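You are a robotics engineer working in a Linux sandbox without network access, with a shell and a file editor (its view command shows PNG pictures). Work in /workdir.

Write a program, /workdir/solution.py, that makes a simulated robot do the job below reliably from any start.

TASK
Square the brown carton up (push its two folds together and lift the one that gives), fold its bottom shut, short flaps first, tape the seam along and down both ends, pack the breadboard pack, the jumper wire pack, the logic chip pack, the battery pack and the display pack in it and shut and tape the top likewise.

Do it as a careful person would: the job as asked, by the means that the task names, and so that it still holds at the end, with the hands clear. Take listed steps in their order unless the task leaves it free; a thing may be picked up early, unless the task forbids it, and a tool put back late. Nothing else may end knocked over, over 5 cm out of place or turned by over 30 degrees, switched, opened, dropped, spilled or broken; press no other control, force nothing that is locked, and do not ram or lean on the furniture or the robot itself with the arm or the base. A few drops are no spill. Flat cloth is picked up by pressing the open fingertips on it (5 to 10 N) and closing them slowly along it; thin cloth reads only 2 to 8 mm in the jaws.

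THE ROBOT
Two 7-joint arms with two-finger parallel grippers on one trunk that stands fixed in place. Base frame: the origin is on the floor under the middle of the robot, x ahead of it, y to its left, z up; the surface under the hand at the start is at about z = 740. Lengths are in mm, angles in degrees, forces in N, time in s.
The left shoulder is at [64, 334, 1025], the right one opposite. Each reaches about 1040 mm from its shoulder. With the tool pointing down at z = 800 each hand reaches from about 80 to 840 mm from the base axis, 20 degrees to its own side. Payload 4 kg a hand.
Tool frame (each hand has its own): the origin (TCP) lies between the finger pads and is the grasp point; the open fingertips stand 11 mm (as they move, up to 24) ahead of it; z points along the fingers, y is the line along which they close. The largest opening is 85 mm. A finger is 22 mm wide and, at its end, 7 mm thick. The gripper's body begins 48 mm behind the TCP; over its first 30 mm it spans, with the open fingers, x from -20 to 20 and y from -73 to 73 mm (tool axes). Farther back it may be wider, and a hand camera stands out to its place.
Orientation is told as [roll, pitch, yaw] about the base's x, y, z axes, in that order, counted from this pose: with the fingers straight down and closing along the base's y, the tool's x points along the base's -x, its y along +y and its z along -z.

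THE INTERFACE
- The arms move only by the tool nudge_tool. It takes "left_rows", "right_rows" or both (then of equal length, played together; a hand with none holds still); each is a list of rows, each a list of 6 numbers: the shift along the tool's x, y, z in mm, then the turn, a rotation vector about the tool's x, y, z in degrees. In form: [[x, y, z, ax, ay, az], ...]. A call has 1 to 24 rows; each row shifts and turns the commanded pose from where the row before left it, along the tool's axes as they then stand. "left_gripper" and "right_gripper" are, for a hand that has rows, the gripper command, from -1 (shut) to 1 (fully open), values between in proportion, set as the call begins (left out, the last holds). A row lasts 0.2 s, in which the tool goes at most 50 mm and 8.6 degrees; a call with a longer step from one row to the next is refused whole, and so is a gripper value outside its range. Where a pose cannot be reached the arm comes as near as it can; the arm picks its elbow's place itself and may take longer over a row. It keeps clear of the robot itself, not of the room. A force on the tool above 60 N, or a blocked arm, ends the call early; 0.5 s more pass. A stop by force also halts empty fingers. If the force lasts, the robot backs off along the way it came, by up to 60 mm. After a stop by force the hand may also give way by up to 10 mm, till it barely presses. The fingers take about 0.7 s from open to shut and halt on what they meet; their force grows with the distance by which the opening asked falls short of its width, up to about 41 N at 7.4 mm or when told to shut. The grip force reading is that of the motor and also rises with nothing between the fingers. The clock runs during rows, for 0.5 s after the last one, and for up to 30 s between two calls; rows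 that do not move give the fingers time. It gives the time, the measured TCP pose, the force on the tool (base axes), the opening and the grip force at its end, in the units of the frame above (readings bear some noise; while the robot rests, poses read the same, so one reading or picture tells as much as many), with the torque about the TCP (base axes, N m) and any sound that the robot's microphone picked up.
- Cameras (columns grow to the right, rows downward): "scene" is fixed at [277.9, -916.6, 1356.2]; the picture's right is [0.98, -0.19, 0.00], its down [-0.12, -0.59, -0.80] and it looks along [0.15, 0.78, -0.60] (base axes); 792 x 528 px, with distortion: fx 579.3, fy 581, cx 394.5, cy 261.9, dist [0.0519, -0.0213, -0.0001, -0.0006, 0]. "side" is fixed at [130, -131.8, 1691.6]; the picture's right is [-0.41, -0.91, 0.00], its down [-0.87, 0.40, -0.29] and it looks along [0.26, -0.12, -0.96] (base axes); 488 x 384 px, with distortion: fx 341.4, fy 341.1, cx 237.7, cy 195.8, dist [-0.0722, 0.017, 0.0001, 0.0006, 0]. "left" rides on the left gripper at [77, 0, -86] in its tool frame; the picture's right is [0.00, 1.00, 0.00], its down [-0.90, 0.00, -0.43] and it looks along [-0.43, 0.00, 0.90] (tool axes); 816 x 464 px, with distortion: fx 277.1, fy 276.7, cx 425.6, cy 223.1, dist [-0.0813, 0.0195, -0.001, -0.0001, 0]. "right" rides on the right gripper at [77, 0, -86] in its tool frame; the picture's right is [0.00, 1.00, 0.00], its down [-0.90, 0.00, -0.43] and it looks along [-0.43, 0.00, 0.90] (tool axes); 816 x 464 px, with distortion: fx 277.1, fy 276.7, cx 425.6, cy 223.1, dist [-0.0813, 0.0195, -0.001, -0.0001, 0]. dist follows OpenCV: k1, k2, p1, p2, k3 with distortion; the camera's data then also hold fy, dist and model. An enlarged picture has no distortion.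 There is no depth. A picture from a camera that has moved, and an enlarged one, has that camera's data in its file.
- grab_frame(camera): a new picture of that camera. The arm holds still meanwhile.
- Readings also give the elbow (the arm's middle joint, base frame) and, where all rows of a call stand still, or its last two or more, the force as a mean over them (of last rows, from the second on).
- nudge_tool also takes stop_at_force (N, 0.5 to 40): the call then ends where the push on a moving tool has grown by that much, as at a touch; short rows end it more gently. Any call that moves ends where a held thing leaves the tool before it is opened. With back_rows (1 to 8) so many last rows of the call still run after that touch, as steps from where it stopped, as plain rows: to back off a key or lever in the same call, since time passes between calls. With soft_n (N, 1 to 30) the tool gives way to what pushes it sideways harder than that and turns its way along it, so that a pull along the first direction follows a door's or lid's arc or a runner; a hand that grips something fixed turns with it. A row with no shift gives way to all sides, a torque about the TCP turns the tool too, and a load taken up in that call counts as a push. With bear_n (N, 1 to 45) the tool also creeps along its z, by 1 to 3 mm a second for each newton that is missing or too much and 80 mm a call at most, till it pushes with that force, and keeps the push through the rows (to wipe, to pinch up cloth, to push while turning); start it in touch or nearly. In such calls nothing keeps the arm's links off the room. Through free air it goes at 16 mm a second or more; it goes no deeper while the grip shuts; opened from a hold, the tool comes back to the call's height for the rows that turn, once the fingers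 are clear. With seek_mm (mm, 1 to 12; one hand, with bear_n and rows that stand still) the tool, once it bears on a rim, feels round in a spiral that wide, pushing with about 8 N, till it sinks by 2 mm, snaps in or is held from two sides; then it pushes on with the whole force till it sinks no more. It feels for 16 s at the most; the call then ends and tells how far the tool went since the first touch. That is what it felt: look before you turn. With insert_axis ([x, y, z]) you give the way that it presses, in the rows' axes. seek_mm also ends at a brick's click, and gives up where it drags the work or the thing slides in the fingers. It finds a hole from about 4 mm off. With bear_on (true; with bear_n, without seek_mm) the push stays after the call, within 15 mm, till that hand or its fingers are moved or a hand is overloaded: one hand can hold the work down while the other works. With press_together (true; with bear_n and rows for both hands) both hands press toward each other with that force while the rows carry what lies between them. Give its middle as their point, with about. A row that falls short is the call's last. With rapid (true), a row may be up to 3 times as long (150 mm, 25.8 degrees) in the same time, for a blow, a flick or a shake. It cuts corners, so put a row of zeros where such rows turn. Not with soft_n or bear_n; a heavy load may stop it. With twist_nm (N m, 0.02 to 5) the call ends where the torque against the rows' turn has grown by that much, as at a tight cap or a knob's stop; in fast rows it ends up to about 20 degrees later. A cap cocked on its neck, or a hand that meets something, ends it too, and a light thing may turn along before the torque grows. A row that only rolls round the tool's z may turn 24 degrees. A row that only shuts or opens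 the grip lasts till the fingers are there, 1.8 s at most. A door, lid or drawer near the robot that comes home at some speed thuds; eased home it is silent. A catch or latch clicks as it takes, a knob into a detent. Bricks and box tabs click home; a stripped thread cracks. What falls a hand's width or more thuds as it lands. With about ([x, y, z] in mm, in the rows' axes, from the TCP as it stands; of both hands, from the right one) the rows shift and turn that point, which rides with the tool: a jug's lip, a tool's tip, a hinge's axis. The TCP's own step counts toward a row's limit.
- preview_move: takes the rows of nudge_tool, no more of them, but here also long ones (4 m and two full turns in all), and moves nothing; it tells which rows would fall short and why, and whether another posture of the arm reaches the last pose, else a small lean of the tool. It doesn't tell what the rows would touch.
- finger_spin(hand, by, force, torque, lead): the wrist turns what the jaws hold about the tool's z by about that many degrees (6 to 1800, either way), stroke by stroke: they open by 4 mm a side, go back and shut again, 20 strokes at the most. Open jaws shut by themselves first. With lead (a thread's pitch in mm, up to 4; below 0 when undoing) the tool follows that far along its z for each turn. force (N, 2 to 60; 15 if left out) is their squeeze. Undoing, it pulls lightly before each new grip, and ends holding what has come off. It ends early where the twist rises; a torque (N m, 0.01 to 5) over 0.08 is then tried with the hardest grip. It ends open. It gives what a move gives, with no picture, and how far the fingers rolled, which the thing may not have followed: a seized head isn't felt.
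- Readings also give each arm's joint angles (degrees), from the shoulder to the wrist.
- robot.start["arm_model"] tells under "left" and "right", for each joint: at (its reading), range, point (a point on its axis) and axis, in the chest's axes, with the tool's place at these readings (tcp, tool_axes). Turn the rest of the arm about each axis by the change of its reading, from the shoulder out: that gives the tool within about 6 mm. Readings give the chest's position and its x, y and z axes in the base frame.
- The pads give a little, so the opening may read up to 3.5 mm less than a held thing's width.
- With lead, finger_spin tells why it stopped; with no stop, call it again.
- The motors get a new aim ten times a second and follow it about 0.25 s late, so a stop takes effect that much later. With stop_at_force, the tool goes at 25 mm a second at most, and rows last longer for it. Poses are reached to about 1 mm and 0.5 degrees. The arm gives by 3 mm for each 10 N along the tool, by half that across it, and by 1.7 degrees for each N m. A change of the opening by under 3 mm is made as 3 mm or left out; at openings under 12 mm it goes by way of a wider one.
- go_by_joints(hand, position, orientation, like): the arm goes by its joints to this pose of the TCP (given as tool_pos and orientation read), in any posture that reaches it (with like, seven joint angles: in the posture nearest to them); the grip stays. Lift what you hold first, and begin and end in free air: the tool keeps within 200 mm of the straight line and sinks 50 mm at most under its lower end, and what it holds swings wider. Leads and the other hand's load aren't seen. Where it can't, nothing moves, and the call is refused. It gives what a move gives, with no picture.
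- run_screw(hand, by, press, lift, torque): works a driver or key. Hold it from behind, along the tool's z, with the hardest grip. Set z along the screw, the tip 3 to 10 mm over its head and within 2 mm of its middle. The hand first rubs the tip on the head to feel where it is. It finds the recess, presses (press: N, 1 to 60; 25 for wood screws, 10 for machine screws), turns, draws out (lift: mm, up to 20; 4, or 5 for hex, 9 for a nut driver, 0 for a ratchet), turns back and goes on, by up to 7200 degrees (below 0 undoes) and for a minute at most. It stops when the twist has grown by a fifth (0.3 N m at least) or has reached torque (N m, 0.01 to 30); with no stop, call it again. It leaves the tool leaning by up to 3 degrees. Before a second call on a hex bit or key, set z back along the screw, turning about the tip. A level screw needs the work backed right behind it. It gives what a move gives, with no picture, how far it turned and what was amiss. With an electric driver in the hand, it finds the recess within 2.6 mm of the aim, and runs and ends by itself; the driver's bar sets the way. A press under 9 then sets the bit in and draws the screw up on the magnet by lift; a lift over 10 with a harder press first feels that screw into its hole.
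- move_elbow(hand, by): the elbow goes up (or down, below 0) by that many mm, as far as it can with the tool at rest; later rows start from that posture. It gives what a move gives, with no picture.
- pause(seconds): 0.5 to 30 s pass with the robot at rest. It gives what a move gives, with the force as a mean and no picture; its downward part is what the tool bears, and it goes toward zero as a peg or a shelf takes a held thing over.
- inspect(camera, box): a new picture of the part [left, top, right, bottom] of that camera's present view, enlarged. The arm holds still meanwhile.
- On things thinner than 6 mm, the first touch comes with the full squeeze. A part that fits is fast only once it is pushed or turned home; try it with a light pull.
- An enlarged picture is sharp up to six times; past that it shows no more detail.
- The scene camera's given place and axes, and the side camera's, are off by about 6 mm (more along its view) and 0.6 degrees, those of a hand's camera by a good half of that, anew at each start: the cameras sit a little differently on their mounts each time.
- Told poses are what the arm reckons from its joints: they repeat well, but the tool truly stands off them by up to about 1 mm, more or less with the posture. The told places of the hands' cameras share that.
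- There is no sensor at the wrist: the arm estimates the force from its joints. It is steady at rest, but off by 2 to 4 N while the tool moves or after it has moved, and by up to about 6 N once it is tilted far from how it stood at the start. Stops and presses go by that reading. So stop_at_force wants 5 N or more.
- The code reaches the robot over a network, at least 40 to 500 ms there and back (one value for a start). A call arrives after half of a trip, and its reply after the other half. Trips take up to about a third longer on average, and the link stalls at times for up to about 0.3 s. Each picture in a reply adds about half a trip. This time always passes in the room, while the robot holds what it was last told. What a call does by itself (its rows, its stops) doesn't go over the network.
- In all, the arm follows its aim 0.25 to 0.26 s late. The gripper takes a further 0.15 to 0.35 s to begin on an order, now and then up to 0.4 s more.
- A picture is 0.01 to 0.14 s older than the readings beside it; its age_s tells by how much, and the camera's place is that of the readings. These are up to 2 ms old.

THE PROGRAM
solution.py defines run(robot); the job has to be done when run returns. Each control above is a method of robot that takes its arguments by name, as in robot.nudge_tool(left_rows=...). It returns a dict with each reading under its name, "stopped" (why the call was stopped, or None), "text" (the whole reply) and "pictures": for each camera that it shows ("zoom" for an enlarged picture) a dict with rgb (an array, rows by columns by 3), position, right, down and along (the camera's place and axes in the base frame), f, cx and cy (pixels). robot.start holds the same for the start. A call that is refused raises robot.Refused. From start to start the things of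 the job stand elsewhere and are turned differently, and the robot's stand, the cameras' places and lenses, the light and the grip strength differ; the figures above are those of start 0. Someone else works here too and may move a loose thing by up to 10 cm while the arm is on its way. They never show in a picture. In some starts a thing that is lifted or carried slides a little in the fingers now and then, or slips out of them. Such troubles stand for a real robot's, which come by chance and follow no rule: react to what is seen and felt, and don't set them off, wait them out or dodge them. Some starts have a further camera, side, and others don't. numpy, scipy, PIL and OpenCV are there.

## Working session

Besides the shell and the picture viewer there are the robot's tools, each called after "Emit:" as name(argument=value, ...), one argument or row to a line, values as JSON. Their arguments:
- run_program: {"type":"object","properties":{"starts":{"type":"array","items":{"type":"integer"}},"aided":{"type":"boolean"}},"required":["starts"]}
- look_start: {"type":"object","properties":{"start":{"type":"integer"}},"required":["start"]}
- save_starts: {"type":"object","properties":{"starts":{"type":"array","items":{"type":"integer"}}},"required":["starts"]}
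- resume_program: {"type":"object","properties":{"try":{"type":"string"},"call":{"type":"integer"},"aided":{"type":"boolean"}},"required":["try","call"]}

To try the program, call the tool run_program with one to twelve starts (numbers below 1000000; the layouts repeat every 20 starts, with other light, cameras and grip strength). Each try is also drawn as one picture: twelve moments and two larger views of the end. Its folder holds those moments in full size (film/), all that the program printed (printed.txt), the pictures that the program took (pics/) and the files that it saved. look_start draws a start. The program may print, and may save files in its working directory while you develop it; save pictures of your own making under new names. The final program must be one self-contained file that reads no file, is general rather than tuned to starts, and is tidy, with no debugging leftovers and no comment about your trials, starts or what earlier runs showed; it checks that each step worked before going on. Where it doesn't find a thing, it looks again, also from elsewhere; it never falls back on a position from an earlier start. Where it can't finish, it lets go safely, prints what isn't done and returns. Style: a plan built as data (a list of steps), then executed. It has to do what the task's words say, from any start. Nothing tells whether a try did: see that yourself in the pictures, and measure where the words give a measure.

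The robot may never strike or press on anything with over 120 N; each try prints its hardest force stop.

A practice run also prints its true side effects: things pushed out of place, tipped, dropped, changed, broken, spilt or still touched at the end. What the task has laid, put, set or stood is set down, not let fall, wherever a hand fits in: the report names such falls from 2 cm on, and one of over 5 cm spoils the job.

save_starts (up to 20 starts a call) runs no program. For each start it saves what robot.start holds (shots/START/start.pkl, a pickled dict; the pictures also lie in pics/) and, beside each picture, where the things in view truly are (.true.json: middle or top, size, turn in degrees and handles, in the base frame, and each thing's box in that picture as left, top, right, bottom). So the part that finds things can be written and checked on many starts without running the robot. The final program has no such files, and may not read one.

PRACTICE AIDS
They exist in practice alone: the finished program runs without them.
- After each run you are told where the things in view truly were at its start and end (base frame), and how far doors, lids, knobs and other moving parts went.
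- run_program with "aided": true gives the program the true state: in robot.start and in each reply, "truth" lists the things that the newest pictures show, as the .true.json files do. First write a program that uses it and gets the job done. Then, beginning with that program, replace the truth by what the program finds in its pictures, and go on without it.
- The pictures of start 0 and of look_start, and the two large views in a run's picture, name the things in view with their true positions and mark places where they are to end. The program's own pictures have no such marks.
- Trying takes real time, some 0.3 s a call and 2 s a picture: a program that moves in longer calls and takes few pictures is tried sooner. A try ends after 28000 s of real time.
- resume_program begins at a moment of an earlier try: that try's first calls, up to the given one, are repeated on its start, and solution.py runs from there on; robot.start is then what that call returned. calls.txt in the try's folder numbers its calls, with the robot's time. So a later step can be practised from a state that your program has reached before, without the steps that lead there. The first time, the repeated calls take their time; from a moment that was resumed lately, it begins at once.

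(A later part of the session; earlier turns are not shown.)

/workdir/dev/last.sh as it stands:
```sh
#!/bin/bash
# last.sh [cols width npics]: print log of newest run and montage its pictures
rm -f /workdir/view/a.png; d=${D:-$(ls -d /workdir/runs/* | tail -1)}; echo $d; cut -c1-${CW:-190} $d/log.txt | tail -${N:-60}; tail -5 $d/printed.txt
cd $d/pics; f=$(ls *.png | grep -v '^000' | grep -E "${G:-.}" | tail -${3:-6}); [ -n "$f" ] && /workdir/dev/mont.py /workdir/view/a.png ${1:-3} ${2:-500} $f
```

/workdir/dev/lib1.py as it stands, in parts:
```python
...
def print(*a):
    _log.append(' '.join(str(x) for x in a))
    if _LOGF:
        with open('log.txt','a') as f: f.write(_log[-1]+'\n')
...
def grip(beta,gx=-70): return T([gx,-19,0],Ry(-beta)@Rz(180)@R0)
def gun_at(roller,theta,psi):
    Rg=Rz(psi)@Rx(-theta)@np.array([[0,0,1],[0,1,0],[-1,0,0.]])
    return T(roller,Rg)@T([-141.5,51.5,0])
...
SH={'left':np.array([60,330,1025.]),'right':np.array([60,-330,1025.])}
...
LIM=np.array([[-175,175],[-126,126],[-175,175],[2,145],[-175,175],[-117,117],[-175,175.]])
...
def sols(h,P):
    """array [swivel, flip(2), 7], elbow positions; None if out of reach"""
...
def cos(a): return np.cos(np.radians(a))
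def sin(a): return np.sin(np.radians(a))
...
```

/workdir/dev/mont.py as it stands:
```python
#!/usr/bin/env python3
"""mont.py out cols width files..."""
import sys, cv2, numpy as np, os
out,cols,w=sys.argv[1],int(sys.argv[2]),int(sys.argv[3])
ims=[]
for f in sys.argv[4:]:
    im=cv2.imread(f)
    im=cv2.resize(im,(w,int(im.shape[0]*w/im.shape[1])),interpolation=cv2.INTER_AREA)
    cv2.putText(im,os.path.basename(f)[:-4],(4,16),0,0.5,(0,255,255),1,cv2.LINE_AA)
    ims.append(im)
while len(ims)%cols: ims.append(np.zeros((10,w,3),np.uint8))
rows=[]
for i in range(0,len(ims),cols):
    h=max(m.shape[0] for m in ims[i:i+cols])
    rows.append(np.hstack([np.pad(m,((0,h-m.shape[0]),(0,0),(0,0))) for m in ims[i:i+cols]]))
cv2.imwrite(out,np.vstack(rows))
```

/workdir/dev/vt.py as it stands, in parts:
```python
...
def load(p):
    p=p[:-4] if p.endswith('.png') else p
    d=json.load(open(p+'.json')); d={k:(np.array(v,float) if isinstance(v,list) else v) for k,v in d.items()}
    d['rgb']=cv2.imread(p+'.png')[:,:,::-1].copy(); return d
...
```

```bash
cd /workdir; G=zoom dev/last.sh 3 600 9
```

```text
/workdir/runs/027_start17
[-146.1, 26.4, -144.0, 141.8, 63.3, 2.1, 120.7]
  TXT heard: rip, rip
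along #2 t304 |l d(-0.2,0.0,0.0) F(0.5,1.6,10.8) w50 |r d(-1.8,0.7,3.7) F(1.4,-0.5,5.7) w22 | C(356,-226,861) y-89 t90 bbf=90 fbf=90
[-138.1, 16.9, -175.0, 137.5, 81.0, 33.8, 85.4]
  TXT stopped in row 3 (left hand): the held thing left the tool; the commanded pose is now the measured one
left off #4 t310 |l d(-0.8,0.6,-0.4) F(0.6,-0.3,0.1) w49 |r d(-1.2,2.2,3.9) F(1.4,1.2,-4.8) w22 | C(356,-227,861) y-89 t90 bbf=90 fbf=90
along #5 t312 |l d(-0.6,0.1,-0.4) F(0.6,-0.4,0.1) w49 |r d(-2.3,2.9,3.5) F(1.5,1.5,-3.2) w22 | C(356,-227,861) y-89 t90 bbf=90 fbf=90
[-120.6, 5.6, -176.4, 129.6, 77.6, 47.8, 75.2]
  TXT heard: snap, rip
air #8 t315 |l d(-0.3,0.0,-0.3) F(0.6,-0.3,0.1) w49 |r d(-2.2,2.9,4.1) F(0.4,0.7,-4.3) w22 | C(356,-227,861) y-89 t90 bbf=90 fbf=90
air #9 t317 |l d(-0.3,0.0,-0.3) F(0.5,-0.4,-0.1) w49 |r d(-2.4,2.7,3.6) F(0.9,0.1,-4.7) w22 | C(356,-227,861) y-89 t90 bbf=90 fbf=90
z40 #11 t319 |l d(-0.3,0.0,-0.3) F(0.6,-0.5,-0.7) w49 |r d(-2.3,2.7,3.3) F(0.5,1.3,-4.5) w22 | C(356,-227,861) y-89 t90 bbf=90 fbf=90
z20 #13 t320 |l d(-0.3,0.0,-0.3) F(0.7,-0.4,-0.8) w49 |r d(-2.2,2.8,3.5) F(2.2,1.3,-6.1) w22 | C(356,-227,861) y-89 t90 bbf=90 fbf=90
z0 #15 t322 |l d(-0.3,0.0,-0.3) F(0.8,-0.3,-0.8) w49 |r d(-2.2,2.5,3.7) F(1.7,1.6,-5.1) w22 | C(356,-227,861) y-89 t90 bbf=90 fbf=90
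  TXT heard: snap
z-20 #17 t324 |l d(-0.3,0.1,-0.3) F(0.7,-0.2,-0.8) w49 |r d(-2.5,2.8,4.0) F(1.6,0.4,-4.6) w22 | C(357,-243,861) y-88 t90 bbf=90 fbf=90
away #19 t326 |l d(-0.3,0.1,-0.3) F(0.9,-0.3,-0.8) w49 |r d(-2.7,3.5,4.4) F(1.2,0.8,-5.8) w22 | C(357,-243,861) y-88 t90 bbf=90 fbf=90
away #21 t329 |l d(-0.3,0.0,-0.3) F(0.9,-0.4,-0.7) w49 |r d(-3.3,1.6,4.5) F(0.8,1.7,-4.9) w22 | C(357,-243,861) y-88 t90
```

View /workdir/view/a.png

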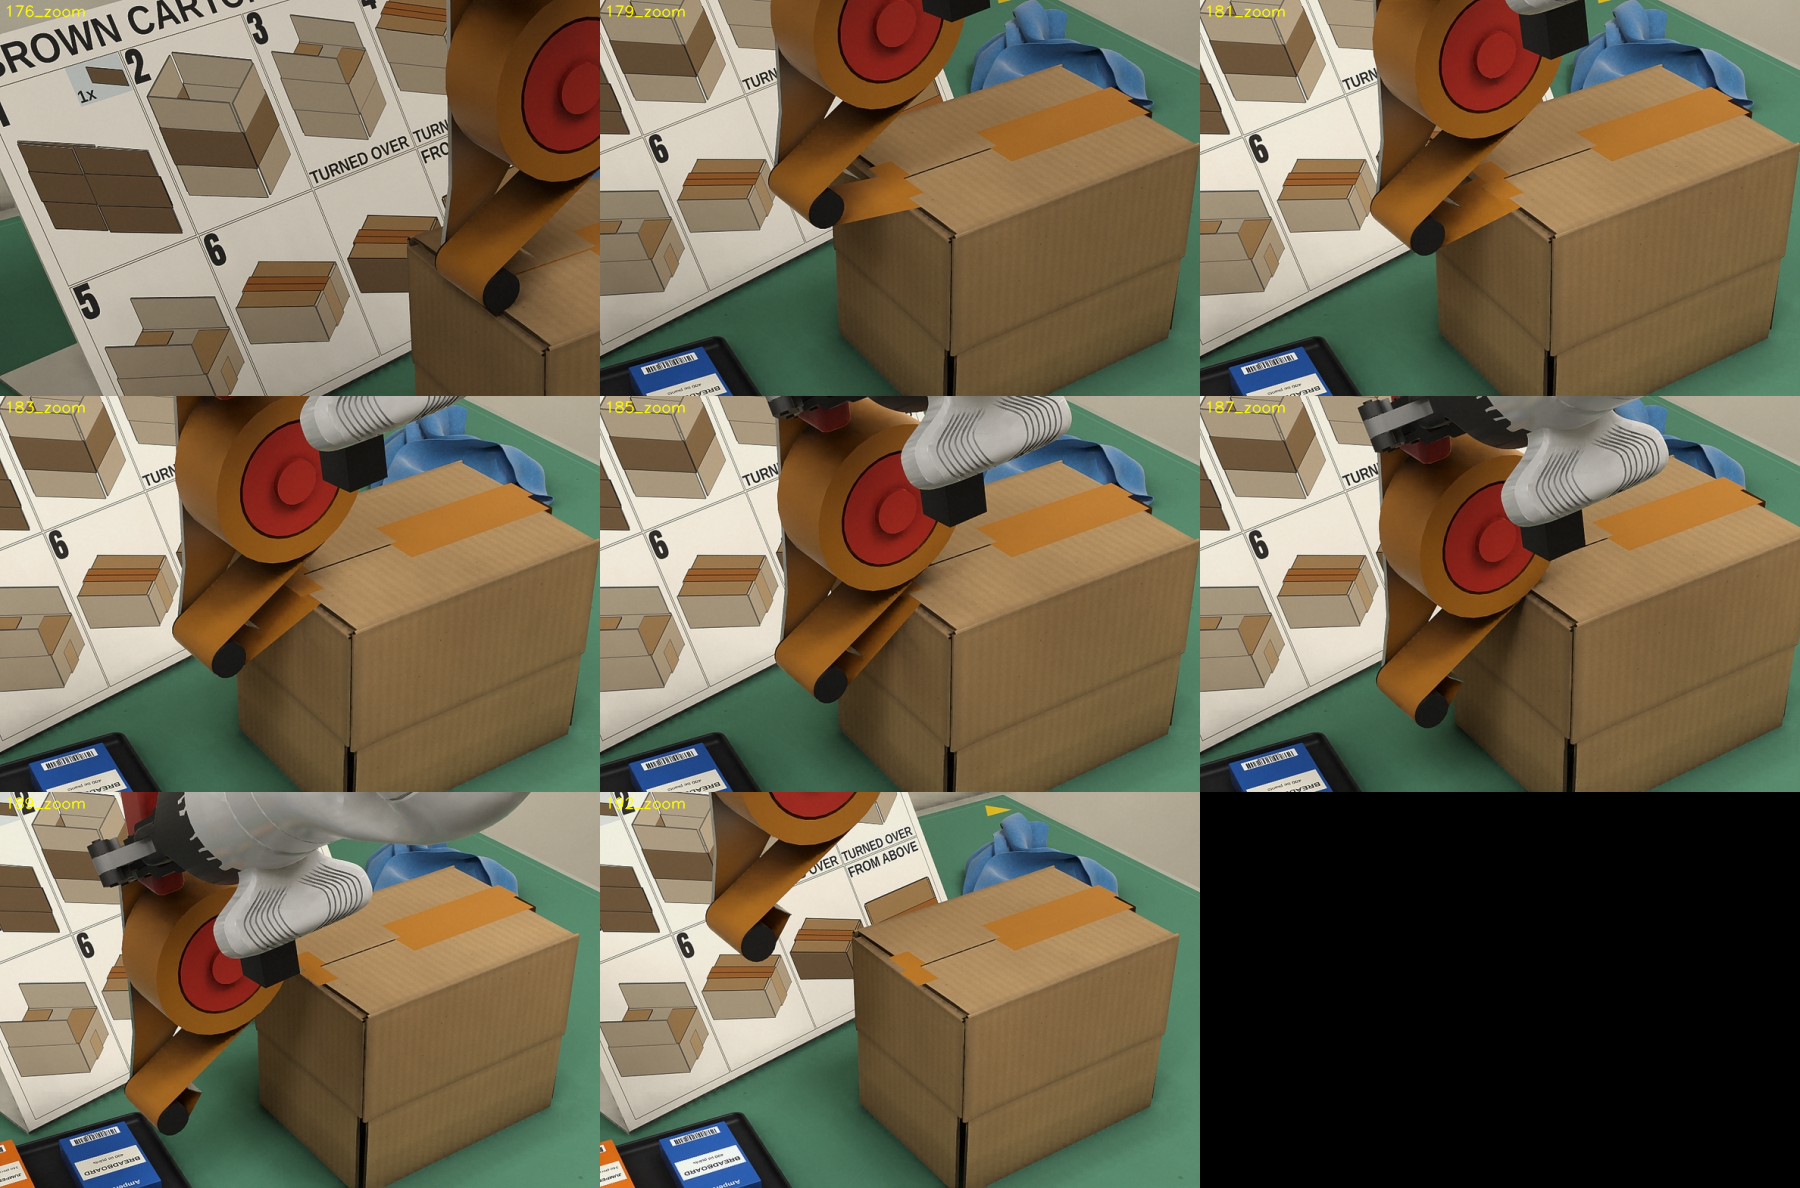

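```bash
cd /workdir
cat dev/vt.py; ls runs/00[1-9]*/pics | head -120 | tr '\n' ' '; ls view
```

```text
import numpy as np, cv2, json, sys
sys.path.insert(0,'/workdir/dev')
from lib0 import project
def load(p):
    p=p[:-4] if p.endswith('.png') else p
    d=json.load(open(p+'.json')); d={k:(np.array(v,float) if isinstance(v,list) else v) for k,v in d.items()}
    d['rgb']=cv2.imread(p+'.png')[:,:,::-1].copy(); return d
def ray(pic,uv):
    uv=np.atleast_2d(np.array(uv,float))
    K=np.array([[pic['f'],0,pic['cx']],[0,pic.get('fy',pic['f']),pic['cy']],[0,0,1]])
    n=cv2.undistortPointsIter(uv.reshape(-1,1,2),K,np.array(pic.get('dist',np.zeros(5)),float),None,None,(3,30,1e-8)).reshape(-1,2)
    d=n[:,:1]*pic['right']+n[:,1:]*pic['down']+pic['along']
    return d/np.linalg.norm(d,axis=1,keepdims=True)
def onz(pic,uv,z):
    d=ray(pic,uv); return pic['position']+d*((z-pic['position'][2])/d[:,2:])
def tri(obs):
    A=np.zeros((3,3));b=np.zeros(3)
    for pic,uv in obs:
        d=ray(pic,uv)[0]; M=np.eye(3)-np.outer(d,d); A+=M; b+=M@pic['position']
    P=np.linalg.solve(A,b); return P,[np.round(project(p,P)[0]-uv,1) for p,uv in obs]
def plane(pic,O,ex,ey,xr,yr,res,grid=None):
    xs=np.arange(xr[0],xr[1],res); ys=np.arange(yr[1],yr[0],-res)
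    X,Y=np.meshgrid(xs,ys); P=np.array(O,float)+X.reshape(-1,1)*np.array(ex)+Y.reshape(-1,1)*np.array(ey)
    uv=project(pic,P).astype(np.float32); uv[(P-pic['position'])@pic['along']<5]=-1
    im=cv2.remap(pic['rgb'],uv[:,0].reshape(X.shape),uv[:,1].reshape(X.shape),cv2.INTER_CUBIC)[:,:,::-1].copy()
    if grid:
        ov=im.copy()
        for x in np.arange(np.ceil(xr[0]/grid)*grid,xr[1],grid):
            c=int(round((x-xr[0])/res)); cv2.line(ov,(c,0),(c,im.shape[0]),(255,255,0),1); cv2.putText(im,'%d'%x,(c+2,12),0,0.4,(255,255,255),1,cv2.LINE_AA)
        for y in np.arange(np.ceil(yr[0]/grid)*grid,yr[1],grid):
            c=int(round((yr[1]-y)/res)); cv2.line(ov,(0,c),(im.shape[1],c),(255,255,0),1); cv2.putText(im,'%d'%y,(2,c-2),0,0.4,(255,255,255),1,cv2.LINE_AA)
        im=cv2.addWeighted(im,.75,ov,.25,0)
    return im
runs/002_start0/pics: 000_left.json 000_left.png 000_right.json 000_right.png 000_scene.json 000_scene.png 000_side.json 000_side.png 001_zoom.json 001_zoom.png 003_right.json 003_right.png 004_zoom.json 004_zoom.png 006_zoom.json 006_zoom.png 009_zoom.json 009_zoom.png 011_right.json 011_right.png 012_zoom.json 012_zoom.png 015_right.json 015_right.png 016_zoom.json 016_zoom.png 020_right.json 020_right.png 021_zoom.json 021_zoom.png  runs/003_start0/pics: 000_left.json 000_left.png 000_right.json 000_right.png 000_scene.json 000_scene.png 000_side.json 000_side.png 002_right.json 002_right.png 003_zoom.json 003_zoom.png 005_right.json 005_right.png 006_zoom.json 006_zoom.png 010_right.json 010_right.png 011_zoom.json 011_zoom.png 014_right.json 014_right.png 015_zoom.json 015_zoom.png 016_right.json 016_right.png 017_zoom.json 017_zoom.png 021_right.json 021_right.png 022_zoom.json 022_zoom.png 024_right.json 024_right.png 025_zoom.json 025_zoom.png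 029_right.json 029_right.png 032_right.json 032_right.png  runs/004_start4/pics: 000_left.json 000_left.png 000_right.json 000_right.png 000_scene.json 000_scene.png 000_side.json 000_side.png 004_zoom.json 004_zoom.png 005_left.json 005_left.png 006_right.json 006_right.png 014_zoom.json 014_zoom.png 020_zoom.json 020_zoom.png 025_zoom.json 025_zoom.png 029_zoom.json 029_zoom.png 038_zoom.json 038_zoom.png  runs/005_start6/pics: 000_left.json 000_left.png 000_right.json 000_right.png 000_scene.json 000_scene.png 000_side.json 000_side.png 019_zoom.json 019_zoom.png 027_zoom.json 027_zoom.png 033_zoom.json 033_zoom.png 040_zoom.json 040_zoom.png  runs/005_start7/pics: 000_left.json a.png
all_left.png
all_right.png
all_scene.png
all_side.png
```

```bash
cd /workdir; dev/mont.py view/a.png 3 620 runs/003_start0/pics/00{2_right,3_zoom,6_zoom}.png runs/003_start0/pics/01{1_zoom,5_zoom,7_zoom}.png runs/002_start0/pics/00{1,4,6}_zoom.png
```

```text
(no output)
```

View /workdir/view/a.png

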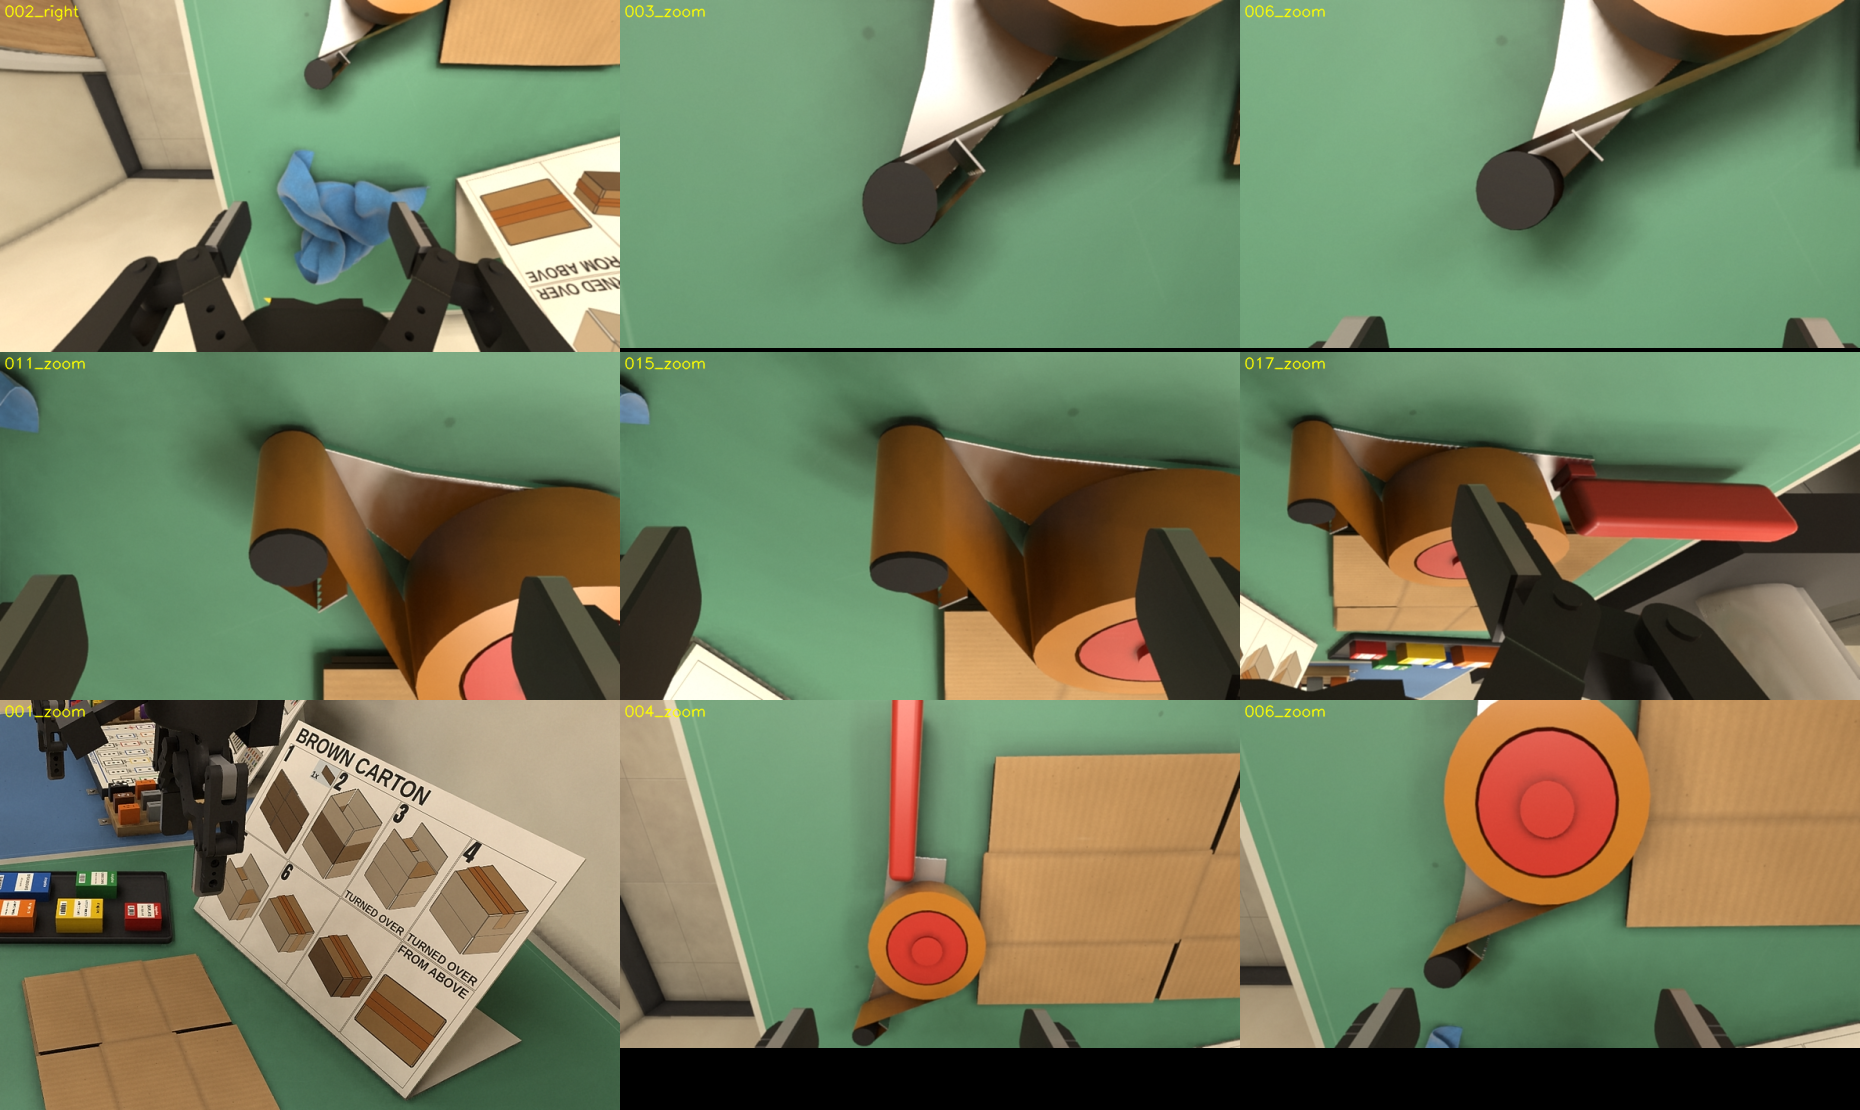

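```bash
cd /workdir; cat > /tmp/m.py <<'E'
from lib1 import *
import builtins; print=builtins.print
for i in range(20):
    s=pickle.load(open('shots/%d/start.pkl'%i,'rb'))
    print(i,np.round(s['left_tool_pos']),np.round(s['left_orientation']),np.round(s['left_joint angles']),'|',np.round(s['right_tool_pos']),np.round(s['right_orientation']),np.round(s['right_joint angles']),np.round(s['chest position']),list(s['pictures'])[-1:])
def show(n,h,P):
    S=sols(h,P)
    if S is None: print(n,'X'); return
    Q=S[0][:,0]; m=np.minimum(Q-LIM[:,0],LIM[:,1]-Q).min(1)
    print(n,'D %.0f'%np.linalg.norm(S[2]-SH[h]),'m0 %.0f'%m[24],Q[24],'best %.0f at %d'%(m[12:37].max(),(m[12:37].argmax()-12)*5))
for top in (909,836):
  for be in (80,90,100):
    for u,z,th in [(140,-55,5),(100,12,5),(0,12,-10),(-121,12,-50),(-121,-55,-50),(-160,-55,-50)]:
        show((top,be,u,z,th),'right',gun_at([433,-228+u,top+z],th,0)@grip(be,-115))
E
./py /tmp/m.py
```

```text
0 [376.  -7. 976.] [0. 0. 0.] [ 44.  24.  -4.  89.   2.  67. 132.] | [ 430. -457. 1083.] [0. 0. 0.] [  11.   12.   38.   88.   -7.   82. -153.] [  -0.    0. 1025.] ['side']
1 [ 451.   90. 1035.] [0. 0. 0.] [ 14.  24. -26.  81.  11.  78. 139.] | [ 500. -324.  997.] [0. 0. 0.] [-38.  35. -65.  89.  32.  77. 150.] [  -0.    0. 1025.] ['side']
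2 [ 518.  164. 1022.] [0. 0. 0.] [  4.  28. -27.  77.  12.  78. 150.] | [ 482. -252. 1062.] [ 0. -0. -0.] [-32.  33. -74.  82.  32.  88. 140.] [   0.    0. 1025.] ['side']
3 [ 520.  158. 1008.] [-0.  0. -0.] [  4.  29. -28.  78.  14.  76. 149.] | [ 520. -369. 1048.] [0. 0. 0.] [  31.   28.   59.   81.  -24.   84. -153.] [  -0.    0. 1025.] ['side']
4 [ 376.   14. 1048.] [-0.  0.  0.] [ 43.  19.  -2.  82.   1.  78. 134.] | [ 467. -445. 1011.] [0. 0. 0.] [  18.   21.   48.   93.  -16.   73. -147.] [   0.    0. 1025.] ['side']
5 [ 535.   94. 1009.] [-0. -0.  0.] [ 10.  35. -30.  69.  17.  80. 141.] | [ 460. -289. 1076.] [0. 0. 0.] [-42.  32. -81.  85.  32.  90. 142.] [   0.    0. 1025.] ['side']
6 [ 517.  168. 1038.] [0. 0. 0.] [ -1.  29. -35.  75.  16.  81. 147.] | [ 498. -381.  988.] [0. 0. 0.] [  28.   26.   52.   93.  -22.   72. -152.] [   0.   -0. 1025.] ['side']
7 [ 376.    4. 1004.] [-0. -0.  0.] [ 34.  23. -17.  87.   7.  71. 128.] | [ 483. -424. 1083.] [0. 0. 0.] [  30.   25.   68.   81.  -23.   88. -144.] [   0.    0. 1025.] ['side']
8 [ 490.  235. 1018.] [ 0. -0.  0.] [-22.  28. -53.  87.  23.  77. 146.] | [ 520. -156. 1038.] [0. 0. 0.] [ -5.  32. -45.  73.  22.  83. 142.] [  -0.    0. 1025.] ['side']
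9 [459.  34. 991.] [0. 0. 0.] [ 36.  28.  -2.  80.   1.  72. 143.] | [ 467. -419. 1074.] [ 0. -0.  0.] [  29.   20.   59.   86.  -17.   84. -150.] [   0.   -0. 1025.] ['side']
10 [ 531.  115. 1009.] [0. 0. 0.] [  8.  33. -29.  72.  16.  79. 144.] | [ 545. -292.  984.] [0. 0. 0.] [-28.  39. -60.  81.  34.  78. 148.] [   0.   -0. 1025.] ['side']
11 [ 484.  544. 1003.] [0. 0. 0.] [  -4.   27.   36.   84.  -16.   74. -139.] | [ 448. -307. 1048.] [ 0. -0.  0.] [-48.  37. -89.  92.  37.  88. 138.] [  -0.    0. 1025.] ['side']
12 [ 491.  531. 1008.] [-0. -0.  0.] [  -2.   27.   36.   83.  -16.   75. -140.] | [ 481. -496. 1083.] [ 0.  0. -0.] [  12.   24.   52.   77.  -19.   88. -141.] [  -0.    0. 1025.] ['side']
13 [456.  61. 989.] [-0.  0.  0.] [ 18.  28. -24.  83.  12.  71. 136.] | [ 480. -254. 1013.] [-0. -0. -0.] [-26.  27. -54.  90.  23.  74. 148.] [  -0.   -0. 1025.] ['side']
14 [531. 116. 979.] [0. 0. 0.] [  7.  35. -31.  76.  18.  74. 142.] | [ 482. -251. 1029.] [0. 0. 0.] [-33.  37. -77.  87.  36.  85. 136.] [  -0.   -0. 1025.] ['side']
15 [ 526.  140. 1035.] [ 0. -0.  0.] [  3.  31. -34.  72.  17.  82. 145.] | [ 497. -217. 1051.] [0. 0. 0.] [-20.  30. -56.  80.  24.  84. 144.] [   0.   -0. 1025.] ['side']
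16 [ 438.  141. 1080.] [0. 0. 0.] [  5.  18. -30.  81.   9.  83. 145.] | [ 527. -340. 1017.] [ 0. -0.  0.] [-39.  39. -69.  81.  36.  84. 150.] [   0.   -0. 1025.] ['side']
17 [ 454.   66. 1082.] [-0.  0.  0.] [ 26.  23. -11.  71.   4.  86. 143.] | [ 443. -315. 1038.] [0. 0. 0.] [-50.  39. -91.  94.  39.  88. 136.] [   0.    0. 1025.] ['side']
18 [ 447.  108. 1032.] [0. 0. 0.] [  7.  23. -34.  84.  13.  77. 138.] | [ 463. -352. 1053.] [ 0. -0.  0.] [  49.   26.   79.   92.  -26.   83. -148.] [   0.   -0. 1025.] ['side']
19 [ 519.  160. 1029.] [0. 0. 0.] [  4.  28. -27.  76.  12.  79. 150.] | [ 457. -296. 1058.] [ 0. -0.  0.] [-45.  35. -85.  89.  35.  88. 139.] [  -0.    0. 1025.] ['side']
(909, 80, 140, -55, 5) D 660 m0 11 [ 37.1  31.8   0.   53.1  -2.2 106.  -38. ] best 11 at 5
(909, 80, 100, 12, 5) D 683 m0 -0 [ 33.6  29.9   0.   43.9  -1.6 117.2 -34.6] best -0 at 0
(909, 80, 0, 12, -10) D 624 m0 9 [  4.9  16.3   0.   64.6 -11.2 108.1  -6.7] best 10 at 20
(909, 80, -121, 12, -50) D 667 m0 -11 [-45.1  43.7   0.   50.5 -31.1 127.5  40. ] best -3 at 55
(909, 80, -121, -55, -50) D 641 m0 -1 [-45.1  45.5   0.   59.3 -27.7 118.3  46.2] best 5 at 45
(909, 80, -160, -55, -50) D 668 m0 -7 [-47.6  50.1   0.   50.  -27.2 123.5  46.2] best -1 at 45
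(909, 90, 140, -55, 5) D 629 m0 22 [ 41.   25.2   0.   63.1   3.8  94.9 -40.7] best 22 at -5
(909, 90, 100, 12, 5) D 655 m0 11 [ 37.3  22.6   0.   54.9   4.1 105.5 -36.3] best 12 at -5
(909, 90, 0, 12, -10) D 593 m0 20 [  5.5   8.6   0.   73.6 -10.   96.8  -6.7] best 21 at 15
(909, 90, -121, 12, -50) D 638 m0 -2 [-49.2  38.1   0.   60.5 -34.8 118.5  42.6] best 8 at 60
(909, 90, -121, -55, -50) D 611 m0 7 [-49.2  40.5   0.   68.6 -32.2 109.8  48.9] best 16 at 50
(909, 90, -160, -55, -50) D 639 m0 3 [-51.6  44.8   0.   60.1 -31.5 114.5  48.7] best 10 at 50
(909, 100, 140, -55, 5) D 596 m0 33 [ 45.4  19.4   0.   72.7  10.6  84.4 -45.6] best 33 at -15
(909, 100, 100, 12, 5) D 622 m0 23 [ 41.6  16.    0.   65.3  10.4  94.4 -40. ] best 23 at -15
(909, 100, 0, 12, -10) D 557 m0 32 [ 6.5  1.2  0.  82.7 -8.7 85.  -7.5] best 33 at 10
(909, 100, -121, 12, -50) D 604 m0 7 [-53.3  32.8   0.   70.5 -38.9 110.   46.1] best 20 at 60
(909, 100, -121, -55, -50) D 576 m0 15 [-53.3  35.8   0.   78.  -37.1 101.7  52.8] best 28 at 55
(909, 100, -160, -55, -50) D 605 m0 11 [-55.6  40.    0.   70.1 -36.3 106.   52.4] best 22 at 55
(836, 80, 140, -55, 5) D 620 m0 24 [ 37.1  32.1   0.   65.9  -2.1  92.9 -37.5] best 24 at 5
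(836, 80, 100, 12, 5) D 637 m0 15 [ 33.6  28.    0.   60.6  -1.4 102.5 -34.2] best 15 at 0
(836, 80, 0, 12, -10) D 574 m0 22 [  4.9  15.8   0.   78.5 -10.7  94.9  -4.1] best 23 at 15
(836, 80, -121, 12, -50) D 639 m0 -0 [-45.1  45.8   0.   59.9 -27.5 117.5  46.7] best 6 at 45
(836, 80, -121, -55, -50) D 621 m0 8 [-45.1  49.3   0.   65.6 -25.7 109.2  51.2] best 14 at 40
(836, 80, -160, -55, -50) D 648 m0 3 [-47.6  53.4   0.   57.  -24.7 114.3  51.3] best 7 at 40
(836, 90, 140, -55, 5) D 587 m0 35 [ 41.   26.1  -0.   75.1   3.8  82.1 -41.6] best 35 at -5
(836, 90, 100, 12, 5) D 606 m0 25 [ 37.3  21.5   0.   69.9   4.   91.6 -37.2] best 25 at -5
(836, 90, 0, 12, -10) D 538 m0 33 [  5.5   8.4   0.   87.1 -10.   83.6  -4.4] best 34 at 15
(836, 90, -121, 12, -50) D 609 m0 8 [-49.2  40.8   0.   69.2 -32.  109.   49.4] best 17 at 50
(836, 90, -121, -55, -50) D 589 m0 16 [-49.2  44.8   0.   74.6 -30.7 100.9  54.5] best 25 at 45
(836, 90, -160, -55, -50) D 618 m0 11 [-51.6  48.6   0.   66.5 -29.6 105.7  54.3] best 18 at 45
(836, 100, 140, -55, 5) D 551 m0 45 [ 45.4  20.9   0.   84.   11.2  71.9 -48.1] best 46 at -10
(836, 100, 100, 12, 5) D 571 m0 36 [ 41.6  15.6   0.   79.1  10.5  81.1 -42.4] best 37 at -15
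(836, 100, 0, 12, -10) D 499 m0 45 [ 6.5  1.3  0.  95.9 -9.1 71.8 -5.4] best 46 at 10
(836, 100, -121, 12, -50) D 573 m0 16 [-53.3  36.1   0.   78.5 -37.  101.   53.4] best 29 at 55
(836, 100, -121, -55, -50) D 553 m0 24 [-53.3  40.7   0.   83.7 -36.2  93.2  59.2] best 36 at 50
(836, 100, -160, -55, -50) D 583 m0 19 [-55.6  44.4   0.   76.  -35.   97.6  58.5] best 30 at 50
```

```bash
cd /workdir; cat > dev/lay.py <<'E'
import json,glob,numpy as np,cv2
def things(i):
    d={}
    for f in glob.glob('/workdir/shots/%d/pics/*.true.json'%i):
        for t in json.load(open(f))['things']: d[t['name']]=t
    return d
if __name__=='__main__':
    ims=[]
    for i in range(20):
        d=things(i); im=np.full((330,420,3),255,np.uint8)
        def px(p): return (int((350-p[1])*.36),int((850-p[0])*.4))
        def poly(c,yaw,pts,col):
            a=np.radians(yaw); R=np.array([[np.cos(a),-np.sin(a)],[np.sin(a),np.cos(a)]])
            cv2.polylines(im,[np.array([px(np.array(c[:2])+R@p) for p in pts])],True,col,1)
        for x in range(200,801,100): cv2.line(im,px((x,350)),px((x,-800)),(225,225,225)); cv2.putText(im,str(x),px((x,350)),0,.3,(0,0,0))
        for y in range(-700,301,100): cv2.line(im,px((850,y)),px((50,y)),(225,225,225)); cv2.putText(im,str(y),px((60,y+30)),0,.3,(0,0,0))
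        for n,t in d.items():
            c=t.get('centre'); 
            if n=='brown carton': poly(c,t['yaw']+90,[(-122,106),(122,106),(122,-256),(-122,-256)],(20,80,150)); cv2.circle(im,px(c),2,(20,80,150),-1)
            elif n=='red tape gun': poly(c,t['yaw'],[(-153,-30),(-153,-8),(-17,-8),(0,45),(37,61),(75,45),(153,-50),(141,-63),(37,-47)],(0,0,255))
            elif 'brown carton' in n: pass
            elif c is not None and 'size' in t:
                s=t['size']; poly(c,t.get('yaw',0),[(-s[0]/2,-s[1]/2),(s[0]/2,-s[1]/2),(s[0]/2,s[1]/2),(-s[0]/2,s[1]/2)],(0,0,0) if 'tray' in n else (200,100,0) if 'pack' in n else (0,160,0))
        poly((410,-210),0,[(-78,109),(78,109),(78,-109),(-78,-109)],(255,0,255))
        cv2.putText(im,str(i),(380,20),0,.6,(0,0,0)); ims.append(im)
    cv2.imwrite('/workdir/view/a.png',np.vstack([np.hstack(ims[k:k+4]) for k in range(0,20,4)]))
E
./py dev/lay.py
```

```text
(no output)
```

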